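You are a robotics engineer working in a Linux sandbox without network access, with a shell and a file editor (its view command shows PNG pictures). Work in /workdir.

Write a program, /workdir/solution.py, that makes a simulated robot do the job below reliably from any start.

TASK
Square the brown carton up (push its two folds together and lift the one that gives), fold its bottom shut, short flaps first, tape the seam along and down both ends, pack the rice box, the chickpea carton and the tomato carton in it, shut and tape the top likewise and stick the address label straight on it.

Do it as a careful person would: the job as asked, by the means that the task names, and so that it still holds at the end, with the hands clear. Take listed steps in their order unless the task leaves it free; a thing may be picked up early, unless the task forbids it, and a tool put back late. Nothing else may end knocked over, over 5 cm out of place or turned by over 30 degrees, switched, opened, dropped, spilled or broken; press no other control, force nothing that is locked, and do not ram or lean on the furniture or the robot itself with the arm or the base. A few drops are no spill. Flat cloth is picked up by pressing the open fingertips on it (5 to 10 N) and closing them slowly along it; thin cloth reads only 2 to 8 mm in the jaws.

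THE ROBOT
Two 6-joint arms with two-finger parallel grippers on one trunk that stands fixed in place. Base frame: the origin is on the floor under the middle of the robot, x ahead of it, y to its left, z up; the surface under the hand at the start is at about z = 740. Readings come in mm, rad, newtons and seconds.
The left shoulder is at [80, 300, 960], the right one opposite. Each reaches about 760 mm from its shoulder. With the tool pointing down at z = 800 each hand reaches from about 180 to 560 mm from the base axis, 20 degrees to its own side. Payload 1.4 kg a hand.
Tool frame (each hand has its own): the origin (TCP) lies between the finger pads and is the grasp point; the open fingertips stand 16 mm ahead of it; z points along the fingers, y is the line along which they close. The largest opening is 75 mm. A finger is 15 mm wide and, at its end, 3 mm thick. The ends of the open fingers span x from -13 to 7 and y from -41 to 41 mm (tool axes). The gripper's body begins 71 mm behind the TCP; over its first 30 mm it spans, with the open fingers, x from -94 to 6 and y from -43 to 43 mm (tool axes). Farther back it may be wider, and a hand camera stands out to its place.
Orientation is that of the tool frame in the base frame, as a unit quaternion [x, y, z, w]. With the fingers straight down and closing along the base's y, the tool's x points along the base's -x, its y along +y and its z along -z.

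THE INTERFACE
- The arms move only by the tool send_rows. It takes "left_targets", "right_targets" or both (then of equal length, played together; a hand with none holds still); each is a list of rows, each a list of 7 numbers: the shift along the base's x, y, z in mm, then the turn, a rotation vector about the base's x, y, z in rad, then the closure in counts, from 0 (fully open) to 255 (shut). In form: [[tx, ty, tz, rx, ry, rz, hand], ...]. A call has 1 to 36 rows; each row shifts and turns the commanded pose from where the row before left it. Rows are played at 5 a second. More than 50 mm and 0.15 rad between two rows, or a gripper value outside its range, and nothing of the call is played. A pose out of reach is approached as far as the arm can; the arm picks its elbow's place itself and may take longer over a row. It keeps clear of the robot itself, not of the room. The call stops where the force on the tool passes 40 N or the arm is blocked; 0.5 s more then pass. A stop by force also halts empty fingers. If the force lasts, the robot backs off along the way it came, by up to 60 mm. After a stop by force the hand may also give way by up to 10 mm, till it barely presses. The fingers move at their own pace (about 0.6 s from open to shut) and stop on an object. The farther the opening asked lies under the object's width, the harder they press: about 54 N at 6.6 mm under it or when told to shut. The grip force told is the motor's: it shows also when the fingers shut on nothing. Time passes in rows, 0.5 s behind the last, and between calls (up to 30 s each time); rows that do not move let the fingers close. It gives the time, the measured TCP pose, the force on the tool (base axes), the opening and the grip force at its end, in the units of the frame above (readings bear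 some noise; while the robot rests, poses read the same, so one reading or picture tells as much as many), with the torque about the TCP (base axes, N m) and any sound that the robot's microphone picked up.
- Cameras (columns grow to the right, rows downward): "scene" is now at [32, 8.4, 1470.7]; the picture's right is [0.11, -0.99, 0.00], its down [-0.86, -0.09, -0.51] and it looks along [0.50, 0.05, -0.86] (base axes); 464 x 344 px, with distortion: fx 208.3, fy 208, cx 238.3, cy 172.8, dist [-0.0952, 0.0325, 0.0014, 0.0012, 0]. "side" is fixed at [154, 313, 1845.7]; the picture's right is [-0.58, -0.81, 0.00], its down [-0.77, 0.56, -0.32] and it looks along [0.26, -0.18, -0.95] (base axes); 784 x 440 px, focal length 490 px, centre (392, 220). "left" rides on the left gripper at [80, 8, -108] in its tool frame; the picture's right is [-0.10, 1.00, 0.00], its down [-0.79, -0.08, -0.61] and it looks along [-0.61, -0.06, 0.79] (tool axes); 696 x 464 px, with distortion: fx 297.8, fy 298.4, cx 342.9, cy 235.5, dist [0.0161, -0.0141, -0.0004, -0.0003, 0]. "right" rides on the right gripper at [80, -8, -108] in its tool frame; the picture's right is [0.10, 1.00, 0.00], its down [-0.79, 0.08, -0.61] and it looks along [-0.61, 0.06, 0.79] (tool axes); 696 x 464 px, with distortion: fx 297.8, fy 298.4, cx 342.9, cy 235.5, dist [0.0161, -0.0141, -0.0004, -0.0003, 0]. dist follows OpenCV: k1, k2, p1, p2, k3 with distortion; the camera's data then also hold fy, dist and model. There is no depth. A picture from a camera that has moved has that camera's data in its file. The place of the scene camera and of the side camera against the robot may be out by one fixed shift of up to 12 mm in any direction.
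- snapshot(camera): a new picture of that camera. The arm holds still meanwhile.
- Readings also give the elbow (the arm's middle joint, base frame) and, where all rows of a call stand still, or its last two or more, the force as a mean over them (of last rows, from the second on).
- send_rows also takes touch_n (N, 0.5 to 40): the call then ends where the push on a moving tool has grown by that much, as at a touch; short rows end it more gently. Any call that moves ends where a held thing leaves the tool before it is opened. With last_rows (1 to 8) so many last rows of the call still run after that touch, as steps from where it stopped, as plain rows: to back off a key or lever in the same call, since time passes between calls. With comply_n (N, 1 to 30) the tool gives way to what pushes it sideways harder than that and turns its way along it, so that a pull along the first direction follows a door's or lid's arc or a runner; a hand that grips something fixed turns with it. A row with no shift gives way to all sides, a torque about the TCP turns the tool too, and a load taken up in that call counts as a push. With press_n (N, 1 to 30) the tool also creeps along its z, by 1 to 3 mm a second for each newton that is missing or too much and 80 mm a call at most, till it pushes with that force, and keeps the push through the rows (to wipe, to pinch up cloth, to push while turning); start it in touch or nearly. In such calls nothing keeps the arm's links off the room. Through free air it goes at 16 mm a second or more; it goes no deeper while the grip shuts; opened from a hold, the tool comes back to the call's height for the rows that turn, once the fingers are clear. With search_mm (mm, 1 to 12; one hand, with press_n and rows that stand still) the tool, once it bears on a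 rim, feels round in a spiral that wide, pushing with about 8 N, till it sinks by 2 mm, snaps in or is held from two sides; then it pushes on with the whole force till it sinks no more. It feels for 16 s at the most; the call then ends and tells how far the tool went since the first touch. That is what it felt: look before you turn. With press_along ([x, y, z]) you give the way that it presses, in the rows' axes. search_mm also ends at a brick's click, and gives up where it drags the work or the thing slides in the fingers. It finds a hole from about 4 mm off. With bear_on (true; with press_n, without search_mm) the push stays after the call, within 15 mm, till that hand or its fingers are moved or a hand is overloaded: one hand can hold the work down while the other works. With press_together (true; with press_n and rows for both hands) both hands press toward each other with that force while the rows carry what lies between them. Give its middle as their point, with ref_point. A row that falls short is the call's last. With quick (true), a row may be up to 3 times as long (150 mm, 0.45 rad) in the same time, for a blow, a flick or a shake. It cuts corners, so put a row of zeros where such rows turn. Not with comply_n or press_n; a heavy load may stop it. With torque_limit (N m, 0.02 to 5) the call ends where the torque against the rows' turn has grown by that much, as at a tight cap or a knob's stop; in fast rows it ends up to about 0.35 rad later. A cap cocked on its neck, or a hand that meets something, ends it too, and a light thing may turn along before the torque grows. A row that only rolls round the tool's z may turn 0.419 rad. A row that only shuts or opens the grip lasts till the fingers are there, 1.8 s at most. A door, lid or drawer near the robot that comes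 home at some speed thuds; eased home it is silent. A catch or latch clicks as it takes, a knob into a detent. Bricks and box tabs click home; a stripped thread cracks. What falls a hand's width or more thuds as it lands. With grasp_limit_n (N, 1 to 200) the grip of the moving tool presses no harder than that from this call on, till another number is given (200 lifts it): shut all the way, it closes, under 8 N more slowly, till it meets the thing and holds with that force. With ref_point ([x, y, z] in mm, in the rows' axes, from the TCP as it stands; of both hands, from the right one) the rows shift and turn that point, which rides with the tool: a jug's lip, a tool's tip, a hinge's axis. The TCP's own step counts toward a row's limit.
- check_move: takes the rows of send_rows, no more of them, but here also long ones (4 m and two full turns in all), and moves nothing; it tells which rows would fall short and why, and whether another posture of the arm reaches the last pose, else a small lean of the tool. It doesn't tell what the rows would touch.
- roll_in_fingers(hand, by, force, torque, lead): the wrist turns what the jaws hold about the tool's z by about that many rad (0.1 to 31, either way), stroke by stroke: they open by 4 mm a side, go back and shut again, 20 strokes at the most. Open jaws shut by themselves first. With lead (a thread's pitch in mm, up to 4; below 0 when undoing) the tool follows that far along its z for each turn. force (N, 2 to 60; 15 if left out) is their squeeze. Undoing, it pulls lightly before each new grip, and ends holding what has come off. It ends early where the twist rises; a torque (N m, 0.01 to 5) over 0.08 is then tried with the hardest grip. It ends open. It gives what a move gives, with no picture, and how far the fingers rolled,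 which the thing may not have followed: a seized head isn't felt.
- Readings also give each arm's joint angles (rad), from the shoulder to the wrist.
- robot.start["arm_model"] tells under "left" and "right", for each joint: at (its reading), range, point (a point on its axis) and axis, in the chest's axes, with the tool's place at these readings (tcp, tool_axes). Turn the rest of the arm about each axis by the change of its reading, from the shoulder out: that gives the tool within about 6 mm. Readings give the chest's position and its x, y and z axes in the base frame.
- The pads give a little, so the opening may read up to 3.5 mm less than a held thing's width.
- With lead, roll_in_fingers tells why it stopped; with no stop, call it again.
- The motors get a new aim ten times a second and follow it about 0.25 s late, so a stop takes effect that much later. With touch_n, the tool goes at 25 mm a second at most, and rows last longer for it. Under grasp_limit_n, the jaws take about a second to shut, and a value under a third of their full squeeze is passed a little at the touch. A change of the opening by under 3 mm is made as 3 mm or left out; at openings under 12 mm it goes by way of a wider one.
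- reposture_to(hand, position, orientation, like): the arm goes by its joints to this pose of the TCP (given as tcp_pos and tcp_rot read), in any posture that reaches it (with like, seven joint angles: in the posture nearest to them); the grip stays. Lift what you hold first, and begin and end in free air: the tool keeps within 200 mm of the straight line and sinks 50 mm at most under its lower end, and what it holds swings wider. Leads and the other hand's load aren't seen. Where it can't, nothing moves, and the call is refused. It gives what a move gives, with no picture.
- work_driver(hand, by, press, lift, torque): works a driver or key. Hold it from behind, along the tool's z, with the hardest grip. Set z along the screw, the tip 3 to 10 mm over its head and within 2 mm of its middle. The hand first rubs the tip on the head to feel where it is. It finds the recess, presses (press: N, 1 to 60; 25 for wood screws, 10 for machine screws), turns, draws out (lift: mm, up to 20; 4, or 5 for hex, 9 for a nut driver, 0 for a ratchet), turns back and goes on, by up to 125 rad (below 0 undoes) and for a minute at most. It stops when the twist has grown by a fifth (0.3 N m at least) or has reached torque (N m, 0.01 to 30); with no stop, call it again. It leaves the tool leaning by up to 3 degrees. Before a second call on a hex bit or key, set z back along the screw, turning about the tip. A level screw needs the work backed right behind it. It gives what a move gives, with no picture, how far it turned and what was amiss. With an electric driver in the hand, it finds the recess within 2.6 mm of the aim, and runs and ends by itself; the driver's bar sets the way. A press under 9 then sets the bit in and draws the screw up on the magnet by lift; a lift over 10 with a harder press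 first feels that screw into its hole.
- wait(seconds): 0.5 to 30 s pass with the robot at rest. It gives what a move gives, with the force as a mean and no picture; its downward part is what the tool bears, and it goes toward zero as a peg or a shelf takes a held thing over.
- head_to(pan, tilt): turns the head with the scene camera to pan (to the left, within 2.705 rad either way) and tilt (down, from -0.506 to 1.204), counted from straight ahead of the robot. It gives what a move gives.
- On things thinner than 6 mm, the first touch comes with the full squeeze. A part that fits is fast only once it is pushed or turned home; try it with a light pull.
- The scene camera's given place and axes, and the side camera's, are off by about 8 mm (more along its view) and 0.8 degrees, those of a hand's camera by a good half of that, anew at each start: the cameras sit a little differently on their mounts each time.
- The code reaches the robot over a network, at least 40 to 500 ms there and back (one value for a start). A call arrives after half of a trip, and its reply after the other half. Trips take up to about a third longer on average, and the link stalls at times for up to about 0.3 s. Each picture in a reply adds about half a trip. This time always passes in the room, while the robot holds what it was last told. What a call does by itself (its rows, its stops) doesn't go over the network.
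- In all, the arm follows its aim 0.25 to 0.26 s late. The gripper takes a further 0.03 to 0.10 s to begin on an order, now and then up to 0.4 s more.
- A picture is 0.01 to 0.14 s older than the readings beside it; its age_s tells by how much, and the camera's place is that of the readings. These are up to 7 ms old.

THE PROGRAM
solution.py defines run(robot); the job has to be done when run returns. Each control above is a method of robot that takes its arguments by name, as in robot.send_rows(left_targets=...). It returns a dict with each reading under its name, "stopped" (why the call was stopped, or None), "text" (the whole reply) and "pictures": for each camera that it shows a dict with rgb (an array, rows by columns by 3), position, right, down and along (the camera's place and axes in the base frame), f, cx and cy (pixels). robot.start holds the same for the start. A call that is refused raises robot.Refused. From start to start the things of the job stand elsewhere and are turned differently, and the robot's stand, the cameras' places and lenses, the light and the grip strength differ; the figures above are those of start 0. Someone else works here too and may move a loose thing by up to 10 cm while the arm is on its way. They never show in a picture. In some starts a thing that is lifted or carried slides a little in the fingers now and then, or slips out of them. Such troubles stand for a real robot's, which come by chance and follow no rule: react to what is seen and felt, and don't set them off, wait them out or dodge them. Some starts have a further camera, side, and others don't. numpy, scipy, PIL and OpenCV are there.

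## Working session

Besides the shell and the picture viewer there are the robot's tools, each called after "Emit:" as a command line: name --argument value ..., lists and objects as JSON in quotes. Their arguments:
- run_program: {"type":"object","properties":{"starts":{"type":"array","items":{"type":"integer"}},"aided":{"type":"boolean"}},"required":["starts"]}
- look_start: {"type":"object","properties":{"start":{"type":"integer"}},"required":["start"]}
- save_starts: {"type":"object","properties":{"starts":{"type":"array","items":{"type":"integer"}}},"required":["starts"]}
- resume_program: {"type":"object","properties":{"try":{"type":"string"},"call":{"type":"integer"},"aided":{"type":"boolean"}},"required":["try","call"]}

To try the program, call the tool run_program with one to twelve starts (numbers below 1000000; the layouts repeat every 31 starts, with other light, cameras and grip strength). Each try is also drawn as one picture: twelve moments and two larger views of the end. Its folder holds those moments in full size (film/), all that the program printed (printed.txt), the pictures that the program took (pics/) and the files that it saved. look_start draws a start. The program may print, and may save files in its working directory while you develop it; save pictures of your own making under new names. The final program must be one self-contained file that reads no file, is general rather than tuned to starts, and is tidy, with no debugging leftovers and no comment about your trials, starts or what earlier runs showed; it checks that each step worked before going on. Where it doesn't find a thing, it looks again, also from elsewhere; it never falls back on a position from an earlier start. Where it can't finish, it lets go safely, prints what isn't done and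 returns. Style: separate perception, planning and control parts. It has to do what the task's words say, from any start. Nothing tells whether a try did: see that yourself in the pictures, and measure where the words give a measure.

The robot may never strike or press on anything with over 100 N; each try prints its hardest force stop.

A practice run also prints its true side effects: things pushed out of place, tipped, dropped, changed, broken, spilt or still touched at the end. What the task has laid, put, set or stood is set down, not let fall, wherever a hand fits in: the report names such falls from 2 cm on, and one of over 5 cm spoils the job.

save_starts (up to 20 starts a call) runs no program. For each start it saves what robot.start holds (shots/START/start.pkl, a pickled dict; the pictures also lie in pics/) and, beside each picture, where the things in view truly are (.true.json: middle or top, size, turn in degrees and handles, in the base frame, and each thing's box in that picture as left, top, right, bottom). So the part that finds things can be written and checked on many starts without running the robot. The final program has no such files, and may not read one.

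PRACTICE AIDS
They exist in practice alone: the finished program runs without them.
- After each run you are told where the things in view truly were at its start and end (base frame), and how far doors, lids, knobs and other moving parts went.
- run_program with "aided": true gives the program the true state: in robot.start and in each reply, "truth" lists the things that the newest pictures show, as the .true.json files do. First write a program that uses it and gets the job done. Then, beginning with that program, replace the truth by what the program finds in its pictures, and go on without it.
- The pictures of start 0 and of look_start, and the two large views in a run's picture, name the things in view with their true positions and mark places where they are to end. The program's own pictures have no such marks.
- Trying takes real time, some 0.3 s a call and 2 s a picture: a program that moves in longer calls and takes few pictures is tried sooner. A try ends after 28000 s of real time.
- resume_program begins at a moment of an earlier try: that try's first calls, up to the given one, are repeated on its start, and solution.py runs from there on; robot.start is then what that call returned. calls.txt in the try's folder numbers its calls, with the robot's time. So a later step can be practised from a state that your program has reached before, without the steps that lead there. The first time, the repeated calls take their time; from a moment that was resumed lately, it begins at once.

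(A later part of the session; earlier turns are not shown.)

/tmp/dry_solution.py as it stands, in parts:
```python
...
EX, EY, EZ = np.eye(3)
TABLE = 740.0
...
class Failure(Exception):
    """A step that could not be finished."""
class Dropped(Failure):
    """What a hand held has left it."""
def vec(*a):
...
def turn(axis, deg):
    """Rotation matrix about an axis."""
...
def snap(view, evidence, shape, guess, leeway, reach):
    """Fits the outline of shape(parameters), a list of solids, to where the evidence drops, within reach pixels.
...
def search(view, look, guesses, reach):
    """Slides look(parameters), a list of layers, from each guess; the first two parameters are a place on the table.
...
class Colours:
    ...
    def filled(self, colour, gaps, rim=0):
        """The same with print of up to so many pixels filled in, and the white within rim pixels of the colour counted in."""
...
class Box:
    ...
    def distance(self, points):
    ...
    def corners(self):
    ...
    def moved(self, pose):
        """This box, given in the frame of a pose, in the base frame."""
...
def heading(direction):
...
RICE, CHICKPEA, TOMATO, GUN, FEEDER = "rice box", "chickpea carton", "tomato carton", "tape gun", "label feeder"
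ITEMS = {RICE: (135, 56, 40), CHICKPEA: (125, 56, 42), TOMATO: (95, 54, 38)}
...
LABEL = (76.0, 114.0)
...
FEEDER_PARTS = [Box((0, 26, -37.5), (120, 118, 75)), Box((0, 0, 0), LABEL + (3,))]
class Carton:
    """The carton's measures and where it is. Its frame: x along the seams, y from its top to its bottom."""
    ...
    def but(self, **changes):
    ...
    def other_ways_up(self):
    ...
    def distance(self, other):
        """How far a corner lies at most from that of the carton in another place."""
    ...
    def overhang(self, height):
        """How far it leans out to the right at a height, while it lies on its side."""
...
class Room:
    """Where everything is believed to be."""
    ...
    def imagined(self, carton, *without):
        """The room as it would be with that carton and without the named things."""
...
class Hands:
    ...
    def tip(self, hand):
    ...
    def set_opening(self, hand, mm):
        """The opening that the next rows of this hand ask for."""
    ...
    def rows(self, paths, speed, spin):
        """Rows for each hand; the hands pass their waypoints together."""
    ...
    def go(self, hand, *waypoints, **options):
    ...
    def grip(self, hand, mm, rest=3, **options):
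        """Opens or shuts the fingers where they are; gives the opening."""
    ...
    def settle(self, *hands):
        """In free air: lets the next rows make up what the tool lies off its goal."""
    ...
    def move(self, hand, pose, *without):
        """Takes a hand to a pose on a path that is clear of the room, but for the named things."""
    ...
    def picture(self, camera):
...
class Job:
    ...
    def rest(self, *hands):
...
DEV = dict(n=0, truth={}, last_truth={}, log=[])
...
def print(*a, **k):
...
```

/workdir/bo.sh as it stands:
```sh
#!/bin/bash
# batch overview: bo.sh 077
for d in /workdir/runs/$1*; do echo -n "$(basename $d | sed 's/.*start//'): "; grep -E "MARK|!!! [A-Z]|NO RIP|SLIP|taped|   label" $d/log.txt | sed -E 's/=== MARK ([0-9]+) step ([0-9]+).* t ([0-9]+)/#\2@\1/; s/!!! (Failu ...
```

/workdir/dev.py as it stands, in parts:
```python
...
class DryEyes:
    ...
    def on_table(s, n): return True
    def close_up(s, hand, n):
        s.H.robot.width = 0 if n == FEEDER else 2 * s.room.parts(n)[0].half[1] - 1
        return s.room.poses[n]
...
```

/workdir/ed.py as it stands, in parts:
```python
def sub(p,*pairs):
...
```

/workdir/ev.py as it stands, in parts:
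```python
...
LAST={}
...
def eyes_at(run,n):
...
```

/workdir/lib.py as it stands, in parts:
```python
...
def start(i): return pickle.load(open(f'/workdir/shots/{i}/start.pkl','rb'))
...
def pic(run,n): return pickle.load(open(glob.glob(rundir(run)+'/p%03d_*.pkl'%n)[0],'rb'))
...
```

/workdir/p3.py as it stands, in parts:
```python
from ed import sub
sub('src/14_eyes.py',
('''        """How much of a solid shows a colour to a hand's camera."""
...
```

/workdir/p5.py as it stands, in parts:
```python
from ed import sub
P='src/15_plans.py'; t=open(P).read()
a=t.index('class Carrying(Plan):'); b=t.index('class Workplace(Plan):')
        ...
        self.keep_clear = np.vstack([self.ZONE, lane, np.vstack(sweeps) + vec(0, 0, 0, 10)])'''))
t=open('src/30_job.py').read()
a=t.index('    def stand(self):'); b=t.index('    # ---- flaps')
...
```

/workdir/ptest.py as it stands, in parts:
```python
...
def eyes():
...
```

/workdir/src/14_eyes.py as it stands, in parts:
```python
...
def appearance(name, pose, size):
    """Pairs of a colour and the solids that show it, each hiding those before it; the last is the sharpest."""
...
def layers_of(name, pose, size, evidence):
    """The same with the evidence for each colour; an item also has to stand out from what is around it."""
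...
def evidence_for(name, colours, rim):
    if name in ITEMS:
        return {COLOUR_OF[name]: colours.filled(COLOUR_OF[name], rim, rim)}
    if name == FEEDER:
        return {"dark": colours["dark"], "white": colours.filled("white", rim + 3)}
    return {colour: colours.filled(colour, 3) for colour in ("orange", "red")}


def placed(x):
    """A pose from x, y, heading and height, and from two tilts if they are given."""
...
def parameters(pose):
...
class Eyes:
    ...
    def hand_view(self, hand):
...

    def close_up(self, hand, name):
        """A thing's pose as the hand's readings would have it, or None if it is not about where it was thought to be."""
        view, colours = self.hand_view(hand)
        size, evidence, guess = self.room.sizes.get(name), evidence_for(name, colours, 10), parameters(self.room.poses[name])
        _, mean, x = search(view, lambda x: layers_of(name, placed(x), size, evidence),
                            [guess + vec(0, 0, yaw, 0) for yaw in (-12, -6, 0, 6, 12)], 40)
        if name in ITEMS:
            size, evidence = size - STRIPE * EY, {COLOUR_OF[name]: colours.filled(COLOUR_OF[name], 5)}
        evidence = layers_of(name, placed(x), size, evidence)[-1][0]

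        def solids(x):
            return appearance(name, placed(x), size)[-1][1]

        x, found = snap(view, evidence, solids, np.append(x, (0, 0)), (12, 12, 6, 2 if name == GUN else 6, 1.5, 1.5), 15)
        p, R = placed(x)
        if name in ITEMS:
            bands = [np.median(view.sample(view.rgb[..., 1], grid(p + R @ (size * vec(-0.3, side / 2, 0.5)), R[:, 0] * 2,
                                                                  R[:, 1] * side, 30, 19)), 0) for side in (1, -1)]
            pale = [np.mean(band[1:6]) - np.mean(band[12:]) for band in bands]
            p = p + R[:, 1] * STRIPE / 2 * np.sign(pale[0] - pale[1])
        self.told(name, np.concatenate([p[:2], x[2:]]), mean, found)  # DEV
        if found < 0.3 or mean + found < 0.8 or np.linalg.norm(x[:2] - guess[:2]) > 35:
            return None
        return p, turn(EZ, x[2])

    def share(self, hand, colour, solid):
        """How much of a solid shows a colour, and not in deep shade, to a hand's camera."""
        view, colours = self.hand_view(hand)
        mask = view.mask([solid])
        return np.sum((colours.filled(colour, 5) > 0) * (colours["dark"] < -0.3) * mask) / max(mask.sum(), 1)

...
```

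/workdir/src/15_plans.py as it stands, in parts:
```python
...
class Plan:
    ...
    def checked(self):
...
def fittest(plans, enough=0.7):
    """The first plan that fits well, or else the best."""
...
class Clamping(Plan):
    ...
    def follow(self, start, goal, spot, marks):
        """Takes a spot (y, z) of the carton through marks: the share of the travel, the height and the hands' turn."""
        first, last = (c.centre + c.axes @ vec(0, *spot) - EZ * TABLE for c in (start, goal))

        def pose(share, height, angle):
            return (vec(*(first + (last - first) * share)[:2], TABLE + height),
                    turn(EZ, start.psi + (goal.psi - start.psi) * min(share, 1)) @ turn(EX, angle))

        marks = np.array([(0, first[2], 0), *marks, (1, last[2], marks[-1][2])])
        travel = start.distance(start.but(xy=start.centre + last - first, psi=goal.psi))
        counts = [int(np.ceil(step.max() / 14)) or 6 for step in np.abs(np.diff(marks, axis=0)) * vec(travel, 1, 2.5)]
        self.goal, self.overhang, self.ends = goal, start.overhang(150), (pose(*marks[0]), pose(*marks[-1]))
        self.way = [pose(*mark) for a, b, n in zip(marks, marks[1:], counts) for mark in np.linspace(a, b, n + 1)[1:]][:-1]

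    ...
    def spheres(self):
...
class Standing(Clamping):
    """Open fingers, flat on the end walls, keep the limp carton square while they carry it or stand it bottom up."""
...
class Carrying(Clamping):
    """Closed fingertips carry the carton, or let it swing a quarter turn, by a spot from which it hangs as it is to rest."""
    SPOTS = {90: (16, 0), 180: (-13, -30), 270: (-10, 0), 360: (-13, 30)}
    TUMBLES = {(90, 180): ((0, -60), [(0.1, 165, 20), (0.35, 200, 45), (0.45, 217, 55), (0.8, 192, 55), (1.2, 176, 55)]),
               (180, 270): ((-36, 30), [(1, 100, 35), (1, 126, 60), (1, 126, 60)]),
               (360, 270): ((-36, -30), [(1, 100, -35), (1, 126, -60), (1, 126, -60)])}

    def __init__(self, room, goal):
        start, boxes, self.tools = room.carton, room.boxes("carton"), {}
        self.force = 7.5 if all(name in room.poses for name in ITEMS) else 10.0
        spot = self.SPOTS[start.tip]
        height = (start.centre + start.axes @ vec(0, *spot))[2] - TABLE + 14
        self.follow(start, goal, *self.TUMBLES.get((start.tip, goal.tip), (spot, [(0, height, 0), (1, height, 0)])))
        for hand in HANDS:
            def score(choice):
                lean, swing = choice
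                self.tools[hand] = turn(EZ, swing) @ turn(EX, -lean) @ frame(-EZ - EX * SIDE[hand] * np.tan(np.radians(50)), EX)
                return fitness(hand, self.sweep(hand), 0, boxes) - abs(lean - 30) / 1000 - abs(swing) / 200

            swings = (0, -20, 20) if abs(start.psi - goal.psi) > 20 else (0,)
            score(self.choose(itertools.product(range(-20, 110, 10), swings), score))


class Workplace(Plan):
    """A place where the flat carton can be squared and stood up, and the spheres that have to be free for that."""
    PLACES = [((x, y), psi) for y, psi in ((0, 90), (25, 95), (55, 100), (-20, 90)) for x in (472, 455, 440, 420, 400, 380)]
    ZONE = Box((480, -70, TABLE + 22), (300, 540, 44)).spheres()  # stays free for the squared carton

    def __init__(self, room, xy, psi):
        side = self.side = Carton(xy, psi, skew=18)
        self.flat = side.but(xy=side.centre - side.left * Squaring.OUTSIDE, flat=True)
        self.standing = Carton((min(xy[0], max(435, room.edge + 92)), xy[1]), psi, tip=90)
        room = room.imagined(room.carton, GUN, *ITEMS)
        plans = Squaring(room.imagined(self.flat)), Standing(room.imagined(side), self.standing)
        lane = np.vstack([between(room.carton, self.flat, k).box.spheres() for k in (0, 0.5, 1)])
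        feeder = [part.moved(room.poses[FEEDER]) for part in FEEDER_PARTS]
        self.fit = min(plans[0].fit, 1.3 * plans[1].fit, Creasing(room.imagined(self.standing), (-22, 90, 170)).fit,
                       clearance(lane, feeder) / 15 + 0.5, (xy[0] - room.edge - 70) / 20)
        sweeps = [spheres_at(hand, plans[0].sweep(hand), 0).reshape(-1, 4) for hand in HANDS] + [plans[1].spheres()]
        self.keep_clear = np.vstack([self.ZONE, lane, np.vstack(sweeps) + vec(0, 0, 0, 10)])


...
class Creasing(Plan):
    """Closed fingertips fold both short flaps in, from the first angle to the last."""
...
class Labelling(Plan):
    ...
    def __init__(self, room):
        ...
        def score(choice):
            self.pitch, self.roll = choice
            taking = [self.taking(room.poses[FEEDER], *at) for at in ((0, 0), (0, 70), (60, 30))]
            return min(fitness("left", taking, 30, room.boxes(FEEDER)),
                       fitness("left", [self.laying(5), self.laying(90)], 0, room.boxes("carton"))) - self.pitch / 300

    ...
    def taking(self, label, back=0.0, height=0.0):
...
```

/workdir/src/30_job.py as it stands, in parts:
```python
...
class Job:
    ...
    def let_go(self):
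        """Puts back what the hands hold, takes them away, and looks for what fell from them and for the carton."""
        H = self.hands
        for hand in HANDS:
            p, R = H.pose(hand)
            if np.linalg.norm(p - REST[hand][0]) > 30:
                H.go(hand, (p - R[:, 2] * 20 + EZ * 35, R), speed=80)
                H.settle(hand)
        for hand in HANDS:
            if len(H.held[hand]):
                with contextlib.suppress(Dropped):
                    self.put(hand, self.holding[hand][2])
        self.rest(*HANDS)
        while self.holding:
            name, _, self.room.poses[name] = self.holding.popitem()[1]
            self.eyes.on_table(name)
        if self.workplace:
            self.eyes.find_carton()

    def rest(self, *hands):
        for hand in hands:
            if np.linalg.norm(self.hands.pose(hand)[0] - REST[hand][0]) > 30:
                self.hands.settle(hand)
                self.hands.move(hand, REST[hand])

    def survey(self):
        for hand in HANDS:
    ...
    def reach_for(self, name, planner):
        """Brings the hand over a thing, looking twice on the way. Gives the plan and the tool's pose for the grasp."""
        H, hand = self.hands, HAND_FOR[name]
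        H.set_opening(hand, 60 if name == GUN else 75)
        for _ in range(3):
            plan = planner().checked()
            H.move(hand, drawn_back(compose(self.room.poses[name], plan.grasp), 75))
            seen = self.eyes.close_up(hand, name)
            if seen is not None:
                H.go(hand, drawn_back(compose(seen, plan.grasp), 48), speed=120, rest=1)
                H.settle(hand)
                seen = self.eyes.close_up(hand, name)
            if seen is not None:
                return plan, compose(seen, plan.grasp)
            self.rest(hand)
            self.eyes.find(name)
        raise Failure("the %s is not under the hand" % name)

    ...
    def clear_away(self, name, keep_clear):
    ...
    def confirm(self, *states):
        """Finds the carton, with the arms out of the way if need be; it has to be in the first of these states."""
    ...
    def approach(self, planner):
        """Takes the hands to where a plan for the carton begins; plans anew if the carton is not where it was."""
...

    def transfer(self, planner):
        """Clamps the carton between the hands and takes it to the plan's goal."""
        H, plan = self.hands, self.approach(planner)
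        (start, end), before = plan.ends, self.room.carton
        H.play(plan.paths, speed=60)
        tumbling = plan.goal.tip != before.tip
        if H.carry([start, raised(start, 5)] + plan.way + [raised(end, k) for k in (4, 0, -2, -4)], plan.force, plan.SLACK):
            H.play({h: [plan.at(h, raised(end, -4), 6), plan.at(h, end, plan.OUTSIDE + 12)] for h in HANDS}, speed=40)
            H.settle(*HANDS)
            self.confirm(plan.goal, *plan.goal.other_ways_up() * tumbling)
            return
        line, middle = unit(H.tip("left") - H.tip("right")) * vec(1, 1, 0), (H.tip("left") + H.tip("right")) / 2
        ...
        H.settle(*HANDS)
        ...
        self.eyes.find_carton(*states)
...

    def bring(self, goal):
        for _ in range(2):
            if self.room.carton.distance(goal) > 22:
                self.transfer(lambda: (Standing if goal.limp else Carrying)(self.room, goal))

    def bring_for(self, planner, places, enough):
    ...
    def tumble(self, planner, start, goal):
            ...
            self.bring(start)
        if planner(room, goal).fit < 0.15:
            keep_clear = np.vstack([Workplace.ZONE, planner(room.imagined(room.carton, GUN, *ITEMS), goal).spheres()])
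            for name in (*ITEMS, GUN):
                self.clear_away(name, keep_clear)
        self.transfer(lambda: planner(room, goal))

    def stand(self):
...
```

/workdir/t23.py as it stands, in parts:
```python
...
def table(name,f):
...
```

View /workdir/v/a.png

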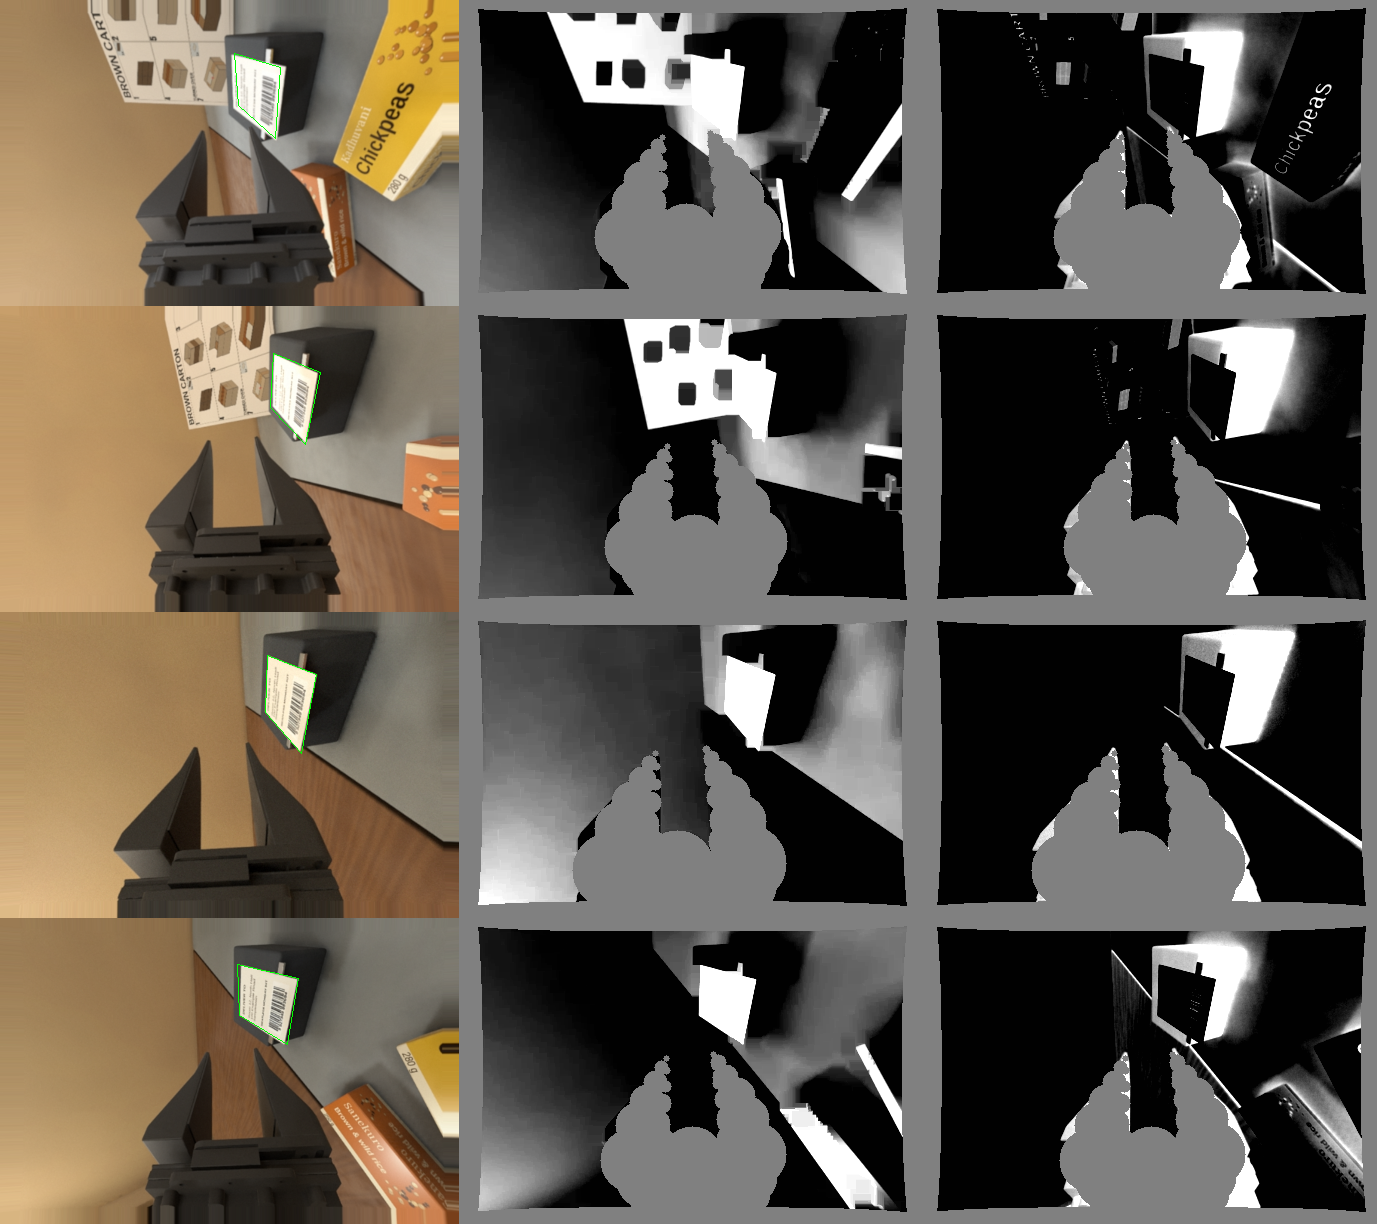

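```bash
cd /workdir && python3 - <<'E'
from ed import sub
sub('src/14_eyes.py',
("""colours.filled("white", rim + 3)}""","""colours.filled("white", rim + 3)}"""),
("""    def share(self, hand""","""    def label_close_up(self, guess):
        \"\"\"The same for the label on its feeder, which is seen at a slant; the pose is that of its free end.\"\"\"
        view, colours = self.hand_view("left")
        evidence, guess = evidence_for(FEEDER, colours, 0), parameters(guess)
        _, mean, x = search(view, lambda x: layers_of(FEEDER, placed(x), None, evidence),
                            [guess + vec(0, 0, 0, height) for height in range(-28, 29, 7)], 40)
        x, found = snap(view, evidence["white"], lambda x: appearance(FEEDER, placed(x), None)[-1][1],
                        np.append(x, (0, 0)), (12, 12, 4, 10, 2.5, 2.5), 7)
        self.told(FEEDER, x, mean, found)  # DEV
        if found < 0.55 or np.linalg.norm(x[:2] - guess[:2]) > 35:
            return None
        (p, R), level = placed(x), turn(EZ, x[2])
        return p + (level - R)[:, 1] * LABEL[1] / 2, level

    def share(self, hand"""))
E
cat > /tmp/a3.py <<'E'
exec(open('/workdir/ev.py').read())
import re
rundir=lambda run:'/workdir/runs/'+run
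for r in (209,212,213,2,13,18,30,15):
    run='078_start%d'%r
    low=np.array([float(v) for v in re.search(r'TOUCH \[(.*?)\]',open(rundir(run)+'/log.txt').read()).group(1).split()])
    out=[]
    for n in (9,11,13,15,17,19):
        E,d=eyes_at(run,n); g=pic(run,9)['room']['poses'][FEEDER]
        s=E.label_close_up(g)
        out.append('None %.2f'%LAST['a'][1] if s is None else '%s y%.0f t%s f%.2f'%(np.round((low-s[0])@s[1]).astype(int),LAST['x'][2]-heading(g[1][:,0]),np.round(LAST['x'][4:]).astype(int),LAST['a'][1]))
    print(r,' | '.join(out))
for r,ns in ((209,(493,495)),(210,(514,516)),(212,(487,489)),(213,(497,499)),(217,(491,493))):
    run='077_start%d'%r; out=[]
    for n in ns:
        E,d=eyes_at(run,n); g=d['room']['poses'][FEEDER]; s=E.label_close_up(g)
        out.append('None %.2f'%LAST['a'][1] if s is None else '%s f%.2f'%(np.round((s[0]-g[0])@g[1]),LAST['a'][1]))
    print(r,out)
E
python3 /tmp/a3.py; cat /tmp/dry1.txt
```

```text
209 [  4 -19 -21] y-1 t[-1 -2] f0.95 | [  4 -19 -20] y-1 t[-1 -2] f0.93 | [  5 -18 -20] y-1 t[-2 -2] f0.92 | [  5 -15 -20] y-1 t[-1 -1] f0.72 | [  5 -15 -17] y-1 t[-1 -1] f0.62 | [  3 -11 -19] y-1 t[-1 -1] f0.63
212 [  3 -18 -20] y-3 t[-3  3] f0.99 | [  2 -19 -20] y-3 t[-3  3] f0.99 | [ -1 -19 -20] y-3 t[-3  3] f0.98 | [ -3 -20 -20] y-3 t[-3  3] f1.01 | [ -5 -21 -18] y-3 t[-2  3] f0.95 | [ -3 -23 -19] y-3 t[-3  3] f0.95
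213 [  1 -26 -27] y1 t[4 3] f0.95 | [ -3 -25 -24] y1 t[4 3] f0.93 | [ -4 -22 -23] y1 t[4 3] f0.94 | [ -6 -20 -22] y1 t[4 3] f0.85 | [ -4 -18 -22] y1 t[4 3] f0.87 | [ -6 -22 -20] y1 t[4 3] f0.87
2 [  2 -28 -18] y-1 t[3 3] f0.97 | [  0 -26 -17] y-1 t[3 3] f0.97 | [ -1 -23 -17] y-1 t[3 3] f0.94 | [ -2 -23 -16] y-1 t[3 3] f0.94 | [ -1 -20 -16] y-1 t[3 3] f0.93 | [ -1 -23 -15] y-1 t[3 3] f0.95
13 [ -1 -24 -19] y0 t[ 1 -1] f0.99 | [ -1 -23 -19] y0 t[ 1 -1] f0.98 | [  0 -22 -18] y-0 t[ 1 -1] f0.96 | [ -3 -15 -19] y-0 t[ 0 -1] f0.98 | [  5 -40 -16] y-1 t[1 0] f0.96 | None 0.00
18 [  3 -47 -17] y1 t[ 1 -1] f1.00 | [  1 -46 -17] y0 t[ 1 -1] f0.99 | [  2 -46 -15] y0 t[1 0] f1.00 | [  2 -45 -15] y0 t[ 1 -1] f0.94 | [  2 -45 -14] y0 t[ 2 -1] f0.97 | [  2 -46 -14] y0 t[ 1 -1] f0.98
30 [  3 -23 -21] y-0 t[0 1] f0.97 | [  2 -23 -20] y-0 t[0 1] f0.96 | [  2 -21 -20] y-0 t[0 1] f0.92 | [ -1 -20 -20] y-1 t[0 1] f0.97 | [ -4 -13 -21] y-1 t[0 0] f0.93 | [  0 -19 -21] y-0 t[0 1] f0.92
15 [  1 -22 -17] y-2 t[0 1] f0.96 | [  1 -21 -17] y-2 t[0 1] f0.96 | [  1 -20 -16] y-2 t[0 1] f0.96 | [  0 -17 -16] y-2 t[0 1] f0.98 | [  1 -12 -15] y-2 t[0 1] f0.92 | [ -1 -14 -15] y-2 t[0 1] f0.90
209 ['[ 0. -6. -5.] f0.75', '[  2.  -3. -10.] f0.67']
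210 ['[ 2. -2. -8.] f0.97', '[ 2. -3. -8.] f0.87']
212 ['[  4.   0. -17.] f0.96', '[  7.   1. -16.] f0.94']
213 ['[  3. -18.  19.] f0.85', '[  3. -19.  18.] f0.86']
217 ['[-2. -2. -0.] f0.96', '[-2. -6. -1.] f0.89']
```

```bash
cd /workdir && python3 - <<'E'
from ed import sub
sub('src/14_eyes.py',
("""which is seen at a slant; the pose is that of its free end.""","""which lies level: a tilt that it shows is one of the hand."""),
("""        (p, R), level = placed(x), turn(EZ, x[2])
        return p + (level - R)[:, 1] * LABEL[1] / 2, level
""","""        (p, R), level, tip = placed(x), turn(EZ, x[2]), self.hands.tip("left")
        return tip + level @ R.T @ (p - tip), level
"""),
("""    def close_up(self, hand, name):""","""    def close_up(self, hand, name):"""),
("""        return {"dark": colours["dark"], "white": colours.filled("white", rim + 3)}""",
 """        return {"dark": colours["dark"], "white": colours.filled("white", rim + 3)}"""))
sub('src/30_job.py',
("""        H = self.hands
        H.set_opening("left", 26)
        H.move("left", plan.taking(self.room.poses[FEEDER], 60, 30))
        label = self.eyes.close_up("left", FEEDER)
        if label is None:
            raise Failure("the label is not before the hand")
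        H.go("left", plan.taking(label, 35), speed=80, rest=1)
        H.settle("left")
        label = self.eyes.close_up("left", FEEDER) or label
        for back in (0, 5, 9):
            H.go("left", plan.taking(label, back), speed=50, rest=1)
            if H.grip("left", 0, grasp_limit_n=20) < 2:
                break
            H.grip("left", 26)
        H.go("left", plan.taking(label, back, 25), speed=30)
        H.go("left", plan.taking(label, back, 90), speed=60)
        if self.eyes.share("left", "white", FEEDER_PARTS[1].moved(label).corners()) > 0.5:
""","""        H = self.hands
        H.set_opening("left", 26)
        H.move("left", plan.taking(self.room.poses[FEEDER], 45, 85))
        label = self.eyes.label_close_up(self.room.poses[FEEDER])
        if label is None:
            raise Failure("the label is not before the hand")
        H.go("left", plan.taking(label, 40, 50), speed=80, rest=1)
        H.settle("left")
        label = self.eyes.label_close_up(label) or label
        H.go("left", plan.taking(label, 30), speed=80, rest=1)
        H.settle("left")
        for back in (0, 5, 10):
            H.go("left", plan.taking(label, back), speed=50, rest=1)
            if H.grip("left", 0, grasp_limit_n=30) < 2:
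                break
            H.grip("left", 26)
        else:
            H.go("left", plan.taking(label, 40), speed=80)
            raise Failure("the feeder is between the fingers")
        H.picture("left")  # DEV
        if not (H.go("left", plan.taking(label, back, 25), speed=30) and H.go("left", plan.taking(label, back, 90), speed=60)):
            raise Dropped("the label has left the fingers")
        if self.eyes.share("left", "white", FEEDER_PARTS[1].moved(label).corners()) > 0.5:
"""))
sub('src/15_plans.py',("for at in ((0, 0), (0, 70), (60, 30))]","for at in ((0, 0), (0, 70), (30, 0), (45, 85))]"))
sub('dev.py',("""    def close_up(s, hand, n):
        s.H.robot.width = 0 if n == FEEDER else 2""","""    def label_close_up(s, g): s.H.robot.width = 0; return g
    def close_up(s, hand, n):
        s.H.robot.width = 2"""))
E
python3 /tmp/a3.py; cat /tmp/dry1.txt; grep -n "feed" runs/077_start212/log.txt | head -3; sed -n '/plan Labelling/,+14p' runs/077_start212/log.txt | cut -c1-250 | head -16
```

```text
209 [  7 -22 -22] y-1 t[-1 -2] f0.95 | [  7 -21 -21] y-1 t[-1 -2] f0.93 | [  6 -19 -21] y-1 t[-2 -2] f0.92 | [  5 -16 -20] y-1 t[-1 -1] f0.72 | [  5 -15 -18] y-1 t[-1 -1] f0.62 | [  3 -11 -19] y-1 t[-1 -1] f0.63
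212 [ -4 -24 -22] y-3 t[-3  3] f0.99 | [ -4 -24 -21] y-3 t[-3  3] f0.99 | [ -4 -23 -21] y-3 t[-3  3] f0.98 | [ -5 -22 -21] y-3 t[-3  3] f1.01 | [ -5 -21 -19] y-3 t[-2  3] f0.95 | [ -4 -23 -19] y-3 t[-3  3] f0.95
213 [ -3 -20 -25] y1 t[4 3] f0.95 | [ -6 -20 -23] y1 t[4 3] f0.93 | [ -6 -19 -23] y1 t[4 3] f0.94 | [ -7 -19 -22] y1 t[4 3] f0.85 | [ -4 -17 -21] y1 t[4 3] f0.87 | [ -6 -22 -21] y1 t[4 3] f0.87
2 [ -2 -23 -17] y-1 t[3 3] f0.97 | [ -3 -23 -16] y-1 t[3 3] f0.97 | [ -3 -22 -17] y-1 t[3 3] f0.94 | [ -3 -22 -16] y-1 t[3 3] f0.94 | [ -1 -20 -15] y-1 t[3 3] f0.93 | [ -2 -23 -15] y-1 t[3 3] f0.95
13 [  1 -23 -19] y0 t[ 1 -1] f0.99 | [  1 -22 -18] y0 t[ 1 -1] f0.98 | [  0 -21 -18] y-0 t[ 1 -1] f0.96 | [ -2 -14 -19] y-0 t[ 0 -1] f0.98 | [  5 -40 -15] y-1 t[1 0] f0.96 | None 0.00
18 [  3 -45 -16] y1 t[ 1 -1] f1.00 | [  2 -45 -16] y0 t[ 1 -1] f0.99 | [  2 -45 -15] y0 t[1 0] f1.00 | [  2 -44 -14] y0 t[ 1 -1] f0.94 | [  2 -44 -14] y0 t[ 2 -1] f0.97 | [  2 -45 -14] y0 t[ 1 -1] f0.98
30 [  2 -23 -21] y-0 t[0 1] f0.97 | [  1 -23 -20] y-0 t[0 1] f0.96 | [  1 -21 -20] y-0 t[0 1] f0.92 | [ -2 -20 -21] y-1 t[0 1] f0.97 | [ -4 -13 -21] y-1 t[0 0] f0.93 | [  0 -19 -21] y-0 t[0 1] f0.92
15 [  0 -22 -17] y-2 t[0 1] f0.96 | [  0 -21 -17] y-2 t[0 1] f0.96 | [  0 -20 -16] y-2 t[0 1] f0.96 | [ -1 -17 -16] y-2 t[0 1] f0.98 | [  0 -12 -14] y-2 t[0 1] f0.92 | [ -1 -14 -15] y-2 t[0 1] f0.90
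209 ['[-1. -5. -5.] f0.75', '[ 2. -3. -9.] f0.67']
210 ['[ 1. -1. -7.] f0.97', '[ 2. -3. -8.] f0.87']
212 ['[  7.   3. -14.] f0.96', '[  7.   1. -15.] f0.94']
213 ['[  3. -19.  17.] f0.85', '[  3. -19.  17.] f0.86']
217 ['[-4. -2. -0.] f0.96', '[-2. -6. -1.] f0.89']
808:!!! Failure('the label feeder is not to be seen')
821:!!! Failure('the label feeder is not to be seen')
839:<run_path>.Failure: the label feeder is not to be seen
    plan Labelling 0.9
486 t976.2 | l [450 298 853] e[-0.8 -1.7 -0.3] r[0 0 0] F[1 0 0] o25.8 
487 picture left
   saw labe [557 322 -75] [0.39, 0.89] ERR [ -6.9 -10.  -16.1] -2
488 t978.0 | l [469 300 807] e[0.7 0.3 -0.5] r[0 0 1] F[0 0 1] o25.8 
489 picture left
   saw labe [552 315 -76] [0.0, 0.83] ERR [-11.7 -16.6 -14.6] -2
490 t979.8 | l [503 309 807] e[-0.1 1.4 1.9] r[0 0 0] F[0 0 0] o25.8 
491 t982.2 | l [503 309 807] e[0.3 0.3 1.5] r[0 0 -1] F[1 0 1] o0.0 
492 t982.7 | l [503 309 808] e[0. 0. 0.] r[0 0 0] F[0 0 -1] o0.0 stopped in row 1 (left hand): the held thing left the tool; the commanded pose is now the measured one
493 t984.9 | l [503 309 897] e[-0.2 -0.3 0.4] r[0 0 0] F[1 0 -1] o0.0 
494 picture left
495 t988.5 | l [421 -57 952] e[-0. -0.4 -0.1] r[0 0 0] F[1 -1 0] o0.0 
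496 t989.9 | l [422 -70 922] e[-0.5 1.7 -0.4] r[0 0 0] F[-1 1 1] o0.0 
497 picture scene
```

```bash
cd /workdir && ./bo.sh 077 | cut -c1-420; ./bo.sh 076 | cut -c1-300; sed -n '/step 3 stand/,$p' runs/077_start214/log.txt | grep -v "picture\|faces" | cut -c1-200 | head -70
```

```text
208: #6@192 ('the roller is not on the carton') ('the roller is not on the carton') ('the roller is not on the carton') 
209: #6@173  taped 1.0 #13@405  taped 1.0 #14@488  label [ 63.7 110. 10. ] -0.98 ('the label has not come off')  label [53.5 93.3 30. ] -0.98 ('the label has not come off')  label [ 89.3 139.2 -80. ] -0.99 ('the label has not come off') !!! Traceback (most recent call last): 
210: #6@170  taped 1.0 #9@291 ('the left hand lost what it held') #10@329 ('the left hand lost what it held') #13@426  taped 1.0 #14@509  label [-114. 110. 60.] -0.98  label [-14.9 -33.7 -0.9] 0.81 #15@557 ('the tape gun is not under the hand') ('the tape gun is not under the hand') ('the tape gun is not under the hand') 
211: #6@186  taped 1.0 #13@427 ('the carton has not followed') ('the carton has not followed') ('the carton has not followed')  self.confirm(room.carton, room.carton.untaped()) 
212: #6@173  taped 1.0 #13@396  taped 1.0 #14@482  label [104.9 119.8 -70. ] -0.98  label [ 82.1 105.9 80. ] -0.98 ('the label is not on the carton')  label [ 81.5 111. 80. ] -0.98 ('the label feeder is not to be seen')  label [ 79.5 126.4 80. ] -0.98 ('the label feeder is not to be seen') !!! Traceback (most recent call last): 
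213: #6@184  taped 1.0 #13@423  taped 1.0 #14@492  label [ 84.1 102.2 -90. ] -0.98  label [ 4.3 -20. 1.1] 0.84 #16@567 
214: #3@82  SLIP ('the carton has left the hands')  SLIP ('the carton has left the hands') #4@112 ('no way found for standing') ('no way found for standing') ('no way found for standing') 
215: #6@189  taped 1.0 #13@428 ('the carton has not followed') ('the carton has not followed') ('the carton has not followed')  self.confirm(room.carton, room.carton.untaped()) 
216: #6@173  taped 1.0 #13@403 ('no way found for fetching') ('no way found for fetching') ('no way found for fetching') 
217: #6@173  taped 1.0 #13@400  taped 1.0 #14@486  label [-128.3 103.4 50. ] -0.98  label [ -5.7 -34. -0.1] 0.8 #16@563 
200: #1@6 ('the right hand lost what it held') #3@93  SLIP ('the carton has left the hands') #4@108 ('no way found for creasing') ('no way found for creasing') ('no way found for creasing') 
201: #3@82  SLIP ('the carton has left the hands')  SLIP ('the carton has left the hands') ('no way found for carrying') ('no way found for carrying') 
202: #6@167 ('the tape gun is not in the fingers as it should be') ('no way found for fetching') ('no way found for fetching') 
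203: #6@189  taped 1.0 #10@340 ('the carton is not to be seen') ('the carton is not to be seen') ('the carton is not to be seen') 
204: #6@175 ('no way found for fetching') ('no way found for fetching') ('no way found for fetching') 
205: #6@166 ('no way found for fetching') ('no way found for fetching') ('no way found for fetching') 
206: #2@38 ('the carton is not to be seen') #3@74 ('no way found for standing')  SLIP ('the carton has left the hands')  SLIP ('the carton has left the hands')  SLIP ('the carton has left the hands')  SLIP ('the carton has left the hands') 
207: #6@177  NO RIP ('the tape does not run') ('no way found for taping')  NO RIP ('the tape does not run') 
=== MARK 82 step 3 stand it bottom up t 151
    plan Standing 0.48
 83 t156.9 | l [476 204 830] e[-0.6 0.9 0.4] r[1 0 0] F[0 0 -2] o60.3 
 84 t160.2 | r [470 -181 830] e[1.1 -0.6 1. ] r[0 0 0] F[0 0 1] o60.3 
   moved=False tip 0 [475.3  27.7] 89.1 skew 12  (5825 0.81 0.79) (5825 0.81 0.79) ERR [-1.8 16.4] -1.5 miss 26 bbf=0 bw=105 fbf=0 ftf=0 lbf=0 ltf=0 lw=74 rbf=0 rtf=0 rw=74
 86 t162.4 | l [475 174 830] e[-0.5 -0.1 0.4] r[0 0 0] F[-1 0 0] o60.3 | r [471 -121 830] e[-1.8 0.4 0.6] r[1 0 1] F[0 0 0] o60.3 
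 87 t164.4 | l [478 166 830] e[0. 0. 0.] r[0 0 0] F[0 10 1] o60.3 | r [469 -113 830] e[0. 0. 0.] r[0 0 0] F[-2 -10  1] o60.3 
 88 t165.8 | l [478 165 857] e[0. 0. 0.] r[0 0 0] F[2 10 -1] o60.3 | r [465 -113 861] e[0. 0. 0.] r[0 0 0] F[-1 -11 -2] o60.6 
 89 t167.2 | l [469 159 892] e[0. 0. 0.] r[0 0 0] F[1 10 -2] o60.3 | r [458 -119 902] e[0. 0. 0.] r[0 0 0] F[-2 -10  0] o60.3 
 90 t168.6 | l [457 147 920] e[0. 0. 0.] r[0 0 0] F[-1 0 0] o60.3 | r [454 -121 925] e[0. 0. 0.] r[0 0 0] F[-1 0 0] o60.3 
 91 t170.0 | l [450 129 924] e[0. 0. 0.] r[0 0 0] F[-1 1 0] o60.3 | r [447 -114 923] e[0. 0. 0.] r[0 0 0] F[-2 0 0] o60.3 
   SLIP [247.9 247.  246.6 236.  211.8]
 92 t171.9 | l [452 204 924] e[-0.2 -0.6 -0.6] r[0 0 0] F[-1 0 1] o60.3 | r [446 -189 923] e[0.2 1.2 1.6] r[0 0 0] F[-1 0 2] o60.3 
   C=0 tip 0 [432.8  47.7] 88.6 skew 21  (6242 0.85 0.89) (5757 0.87 0.55) (5750 0.86 0.54) ERR [-10.1  41.5] 1.7 miss 42 bbf=0 btf=0 bw=115 fbf=0 lbf=0 ltf=0 lw=64 rbf=0 rtf=0 rw=64
 94 t176.5 | l [135 565 990] e[-2. -0.7 -0.3] r[0 0 0] F[1 1 1] o60.3 
 95 t180.8 | r [135 -565 990] e[0.2 0.9 -1.1] r[0 0 0] F[0 0 0] o60.3 
   C=0 tip 0 [432.6  47.7] 88.5 skew 20  (6068 0.83 0.90) (5572 0.84 0.51) (5571 0.84 0.51)  
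!!! Dropped('the carton has left the hands')
   C=0 tip 0 [432.8  47.7] 88.5 skew 20  (6071 0.83 0.90)  
    plan Standing 0.39
 98 t186.6 | l [435 225 850] e[0.3 -0.3 -0.3] r[0 0 0] F[1 1 0] o60.3 
 99 t191.5 | r [424 -183 850] e[-0.6 -1.1 -0.2] r[0 0 0] F[0 1 0] o60.3 
   moved=False tip 0 [433.   47.7] 88.5 skew 21  (6198 0.85 0.91) (6198 0.85 0.91) ERR [-9.9 41.5] 1.6 miss 42 bbf=0 btf=0 bw=115 fbf=0 lbf=0 ltf=0 lw=64 rbf=0 rtf=0 rw=64
101 t193.9 | l [434 195 850] e[-0.2 0.2 -1. ] r[0 0 0] F[1 0 -1] o60.3 | r [427 -99 850] e[-0. -0.6 0.9] r[0 0 0] F[0 -1 1] o60.3 
102 t195.8 | l [436 188 850] e[0. 0. 0.] r[0 0 0] F[2 9 -1] o60.3 | r [428 -92 851] e[0. 0. 0.] r[0 0 0] F[0 -10  1] o60.3 
103 t197.2 | l [438 186 879] e[0. 0. 0.] r[0 0 0] F[2 10 -2] o60.3 | r [429 -94 879] e[0. 0. 0.] r[0 0 0] F[0 -10 -1] o60.3 
104 t198.7 | l [443 175 914] e[0. 0. 0.] r[0 0 0] F[2 10 -1] o60.3 | r [435 -104 917] e[0. 0. 0.] r[0 0 0] F[-1 -10  0] o60.3 
105 t200.1 | l [447 164 934] e[0. 0. 0.] r[0 0 0] F[0 10 -1] o60.3 | r [442 -114 937] e[0. 0. 0.] r[0 0 0] F[-2 -10  0] o60.3 
106 t201.4 | l [450 143 930] e[0. 0. 0.] r[0 0 0] F[-1 1 1] o60.3 | r [448 -116 930] e[0. 0. 0.] r[0 0 0] F[-2 0 1] o60.3 
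   SLIP [249.  247.8 247.9 247.2 227.7]
107 t203.4 | l [451 218 930] e[-0.9 -2.5 -0.2] r[0 0 1] F[-1 0 1] o60.3 | r [448 -191 930] e[0.2 0.7 1.6] r[0 0 0] F[-1 1 0] o60.3 
   C=1 tip 0 [613.8 -87.6] 66.6 skew 5  (4473 0.88 0.68) (4482 0.88 0.68) (4804 0.81 0.78) (4807 0.82 0.78) ERR [43.9 -4.4] 2.6 miss 185 bbf=0 btf=1 bw=96 fbf=0 ftf=1 lbf=0 lw=84 rbf=0 rtf=0 rw=84
109 t208.0 | l [135 565 990] e[1.4 1.8 0.9] r[-1 0 0] F[1 2 2] o60.3 
110 t212.3 | r [135 -565 990] e[-0.1 1.1 -1.4] r[0 0 0] F[-1 -2 0] o60.3 
   C=1 tip 0 [614.8 -86.5] 66.8 skew 6  (4514 0.88 0.68) (4516 0.88 0.68) (4844 0.81 0.78) (4846 0.81 0.77)  
!!! Dropped('the carton has left the hands')
   C=0 tip 90 [564.4 -81.7] 66.5 skew 2  (4853 0.81 0.80)  
=== MARK 112 step 4 fold the short bottom flaps t 212
    plan Standing -7.12
!!! Failure('no way found for standing')
   C=0 tip 90 [564.5 -81.7] 66.4 skew 2  (4851 0.81 0.79)  
    plan Standing -7.14
!!! Failure('no way found for standing')
   C=0 tip 90 [564.4 -81.6] 66.3 skew 2  (4849 0.81 0.77)  
    plan Standing -7.17
!!! Failure('no way found for standing')
!!! , k, name); J.persist(step, tries)
                      ~~~~~~~~~^^^^^^^^^^^^^
  File "solution.py", line 1791, in persist
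    return step()
  File "solution.py", line 2108, in fold_short
    self.transfer(lambda: Standing(room, self.workplace.standing))
    ~~~~~~~~~~~~~^^^^^^^^^^^^^^^^^^^^^^^^^^^^^^^^^^^^^^^^^^^^^^^^^
  File "solution.py", line 2044, in transfer
    H, plan = self.hands, self.approach(planner)
                          ~~~~~~~~~~~~~^^^^^^^^^
  File "solution.py", line 1974, in approach
    plan = planner().checked()
  File "solution.py", line 966, in checked
    raise Failure("no way found for " + type(self).__name__.lower())
<run_path>.Failure: no way found for standing
```

```bash
cd /workdir && python3 - <<'E'
from ed import sub
sub('src/15_plans.py',
('''    """Closed fingertips carry the carton, or let it swing a quarter turn, by a spot from which it hangs as it is to rest."""
    SPOTS = {90: (16, 0), 180: (-13, -30), 270: (-10, 0), 360: (-13, 30)}
''','''    """Closed fingertips carry the carton, or let it swing a quarter turn, by a spot from which it hangs as it is to rest.
    The limp carton they only draw along the table."""
    SPOTS = {90: (16, 0), 180: (-13, -30), 270: (-10, 0), 360: (-13, 30)}
    LIMP_SPOTS = {0: (15, -40), 90: (0, -45)}
'''),
("""        self.force = 7.5 if all(name in room.poses for name in ITEMS) else 10.0
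        spot = self.SPOTS[start.tip]
        height = (start.centre + start.axes @ vec(0, *spot))[2] - TABLE + 14
""","""        self.force = 4.0 if start.limp else 7.5 if all(name in room.poses for name in ITEMS) else 10.0
        spot = (self.LIMP_SPOTS if start.limp else self.SPOTS)[start.tip]
        height = (start.centre + start.axes @ vec(0, *spot))[2] - TABLE + (5 if start.limp else 14)
"""))
E
cat > /tmp/a4.py <<'E'
exec(open('/workdir/lib.py').read())
import time
room=Room(); room.edge=280
c=Carton((450,0),90); print(c.axes@vec(0,15,-40), c.but(tip=90).axes@vec(0,0,-45))
for kw in (dict(tip=0,skew=18),dict(tip=90),dict(tip=180,shut=1)):
  goal=Carton((450,0),90,**kw)
  for psi in (45,65,90,115,135):
    t=time.time(); rows=[]
    for x in (400,520,600,680):
        rows.append(' '.join('%4.1f'%max(-1,Carrying(room.imagined(Carton((x,y),psi,**kw)),goal).fit) for y in (-180,0,180)))
    print(kw['tip'],'%3d'%psi,' | '.join(rows),round(time.time()-t))
E
python3 /tmp/a4.py; cat /tmp/dry1.txt
```

```text
[-15.   0. -40.] [-45.   0.  -0.]
0  45 -0.2 -0.1 -0.4 | -0.2 -0.2 -1.0 | -1.0 -1.0 -1.0 | -1.0 -1.0 -1.0 1
0  65  0.9  0.9  0.9 |  0.9  0.9  0.9 | -0.3 -0.3 -0.2 | -1.0 -0.6 -1.0 1
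0  90  1.0  1.0  1.0 |  1.0  1.0  1.0 |  0.7  1.0  1.0 | -0.6 -0.6 -0.6 0
0 115  0.9  1.0  1.0 |  0.6  0.9  0.9 | -0.9 -0.6 -0.1 | -1.0 -1.0 -1.0 2
0 135 -0.9 -0.0 -0.1 | -1.0 -0.5 -0.5 | -1.0 -1.0 -1.0 | -1.0 -1.0 -1.0 2
90  45  0.9  0.9 -0.5 |  0.8  0.8 -1.0 | -0.8 -0.4 -1.0 | -1.0 -1.0 -1.0 2
90  65  1.0  1.0  0.9 |  1.0  1.0  0.9 |  0.7  0.8  0.9 | -0.4 -0.4 -0.2 2
90  90  1.0  1.0  1.0 |  1.0  1.0  1.0 |  1.0  1.0  1.0 |  1.0  1.0  1.0 1
90 115  0.9  1.0  1.0 |  0.9  1.0  1.0 |  0.9  0.7  0.7 | -0.2 -0.4 -0.4 2
90 135 -0.5  0.9  0.9 | -1.0  0.6  0.8 | -1.0 -0.4 -0.8 | -1.0 -1.0 -1.0 2
180  45  1.0  0.8  0.3 |  0.5  0.5 -1.0 | -1.0 -0.9 -1.0 | -1.0 -1.0 -1.0 2
180  65  1.0  1.0  0.9 |  1.0  1.0  0.9 |  0.2  0.2  0.9 | -0.9 -0.7 -0.9 1
180  90  1.0  1.0  1.0 |  1.0  1.0  1.0 |  1.0  1.0  1.0 |  0.2  0.2  0.2 0
180 115  0.9  1.0  1.0 |  0.9  1.0  1.0 |  0.7  0.2  0.2 | -0.9 -0.7 -0.9 1
180 135  0.3  0.8  1.0 | -1.0  0.4  0.5 | -1.0 -0.9 -1.0 | -1.0 -1.0 -1.0 1
```

```bash
cd /workdir && python3 - <<'E'
from ed import sub
sub('src/15_plans.py',
('''class Workplace(Plan):''','''def carrying(room, goal):
    """Open fingers take the limp carton if they can reach it."""
    return fittest((kind(room, goal) for kind in [Standing] * goal.limp + [Carrying]), 0.1)


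class Workplace(Plan):'''))
sub('src/30_job.py',
('''    def transfer(self, planner):
        """Clamps the carton between the hands and takes it to the plan's goal."""
        H, plan = self.hands, self.approach(planner)
        (start, end), before = plan.ends, self.room.carton
''','''    def transfer(self, planner, goal):
        """Clamps the carton between the hands and takes it to the goal."""
        H, room = self.hands, self.room
        if planner(room, goal).fit < 0.1:
            free = planner(room.imagined(room.carton, GUN, *ITEMS), goal).checked()
            for name in [name for name in (*ITEMS, GUN) if name in room.poses]:
                self.clear_away(name, np.vstack([Workplace.ZONE, free.spheres()]))
        plan = self.approach(lambda: planner(room, goal))
        (start, end), before = plan.ends, room.carton
'''),
("tumbling = plan.goal.tip != before.tip","tumbling = goal.tip != before.tip"),
("self.confirm(plan.goal, *plan.goal.other_ways_up() * tumbling)","self.confirm(goal, *goal.other_ways_up() * tumbling)"),
("""        for _ in range(2):
            if self.room.carton.distance(goal) > 22:
                self.transfer(lambda: (Standing if goal.limp else Carrying)(self.room, goal))
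""","""        for _ in range(2):
            if self.room.carton.distance(goal) > 22:
                self.transfer(carrying, goal)
"""),
("""        if planner(room, goal).fit < 0.15:
            keep_clear = np.vstack([Workplace.ZONE, planner(room.imagined(room.carton, GUN, *ITEMS), goal).spheres()])
            for name in (*ITEMS, GUN):
                self.clear_away(name, keep_clear)
        self.transfer(lambda: planner(room, goal))
""","""        self.transfer(planner, goal)
"""),
("""        for _ in range(2):
            if abs(room.carton.skew) > 7 or Creasing(room, angles).fit < 0.1:
                self.transfer(lambda: Standing(room, self.workplace.standing))
""","""        for _ in range(3):
            if abs(room.carton.skew) > 7 or Creasing(room, angles).fit < 0.1:
                self.transfer(carrying, self.workplace.standing)
"""))
sub('src/15_plans.py',("self.goal, self.overhang, self.ends = goal, start.overhang(150),","self.overhang, self.ends = start.overhang(150),"))
E
grep -n "\.goal" src/15_plans.py src/30_job.py dev.py | grep -v "H.goal" ; cat /tmp/dry1.txt
```

```text
(no output)
```

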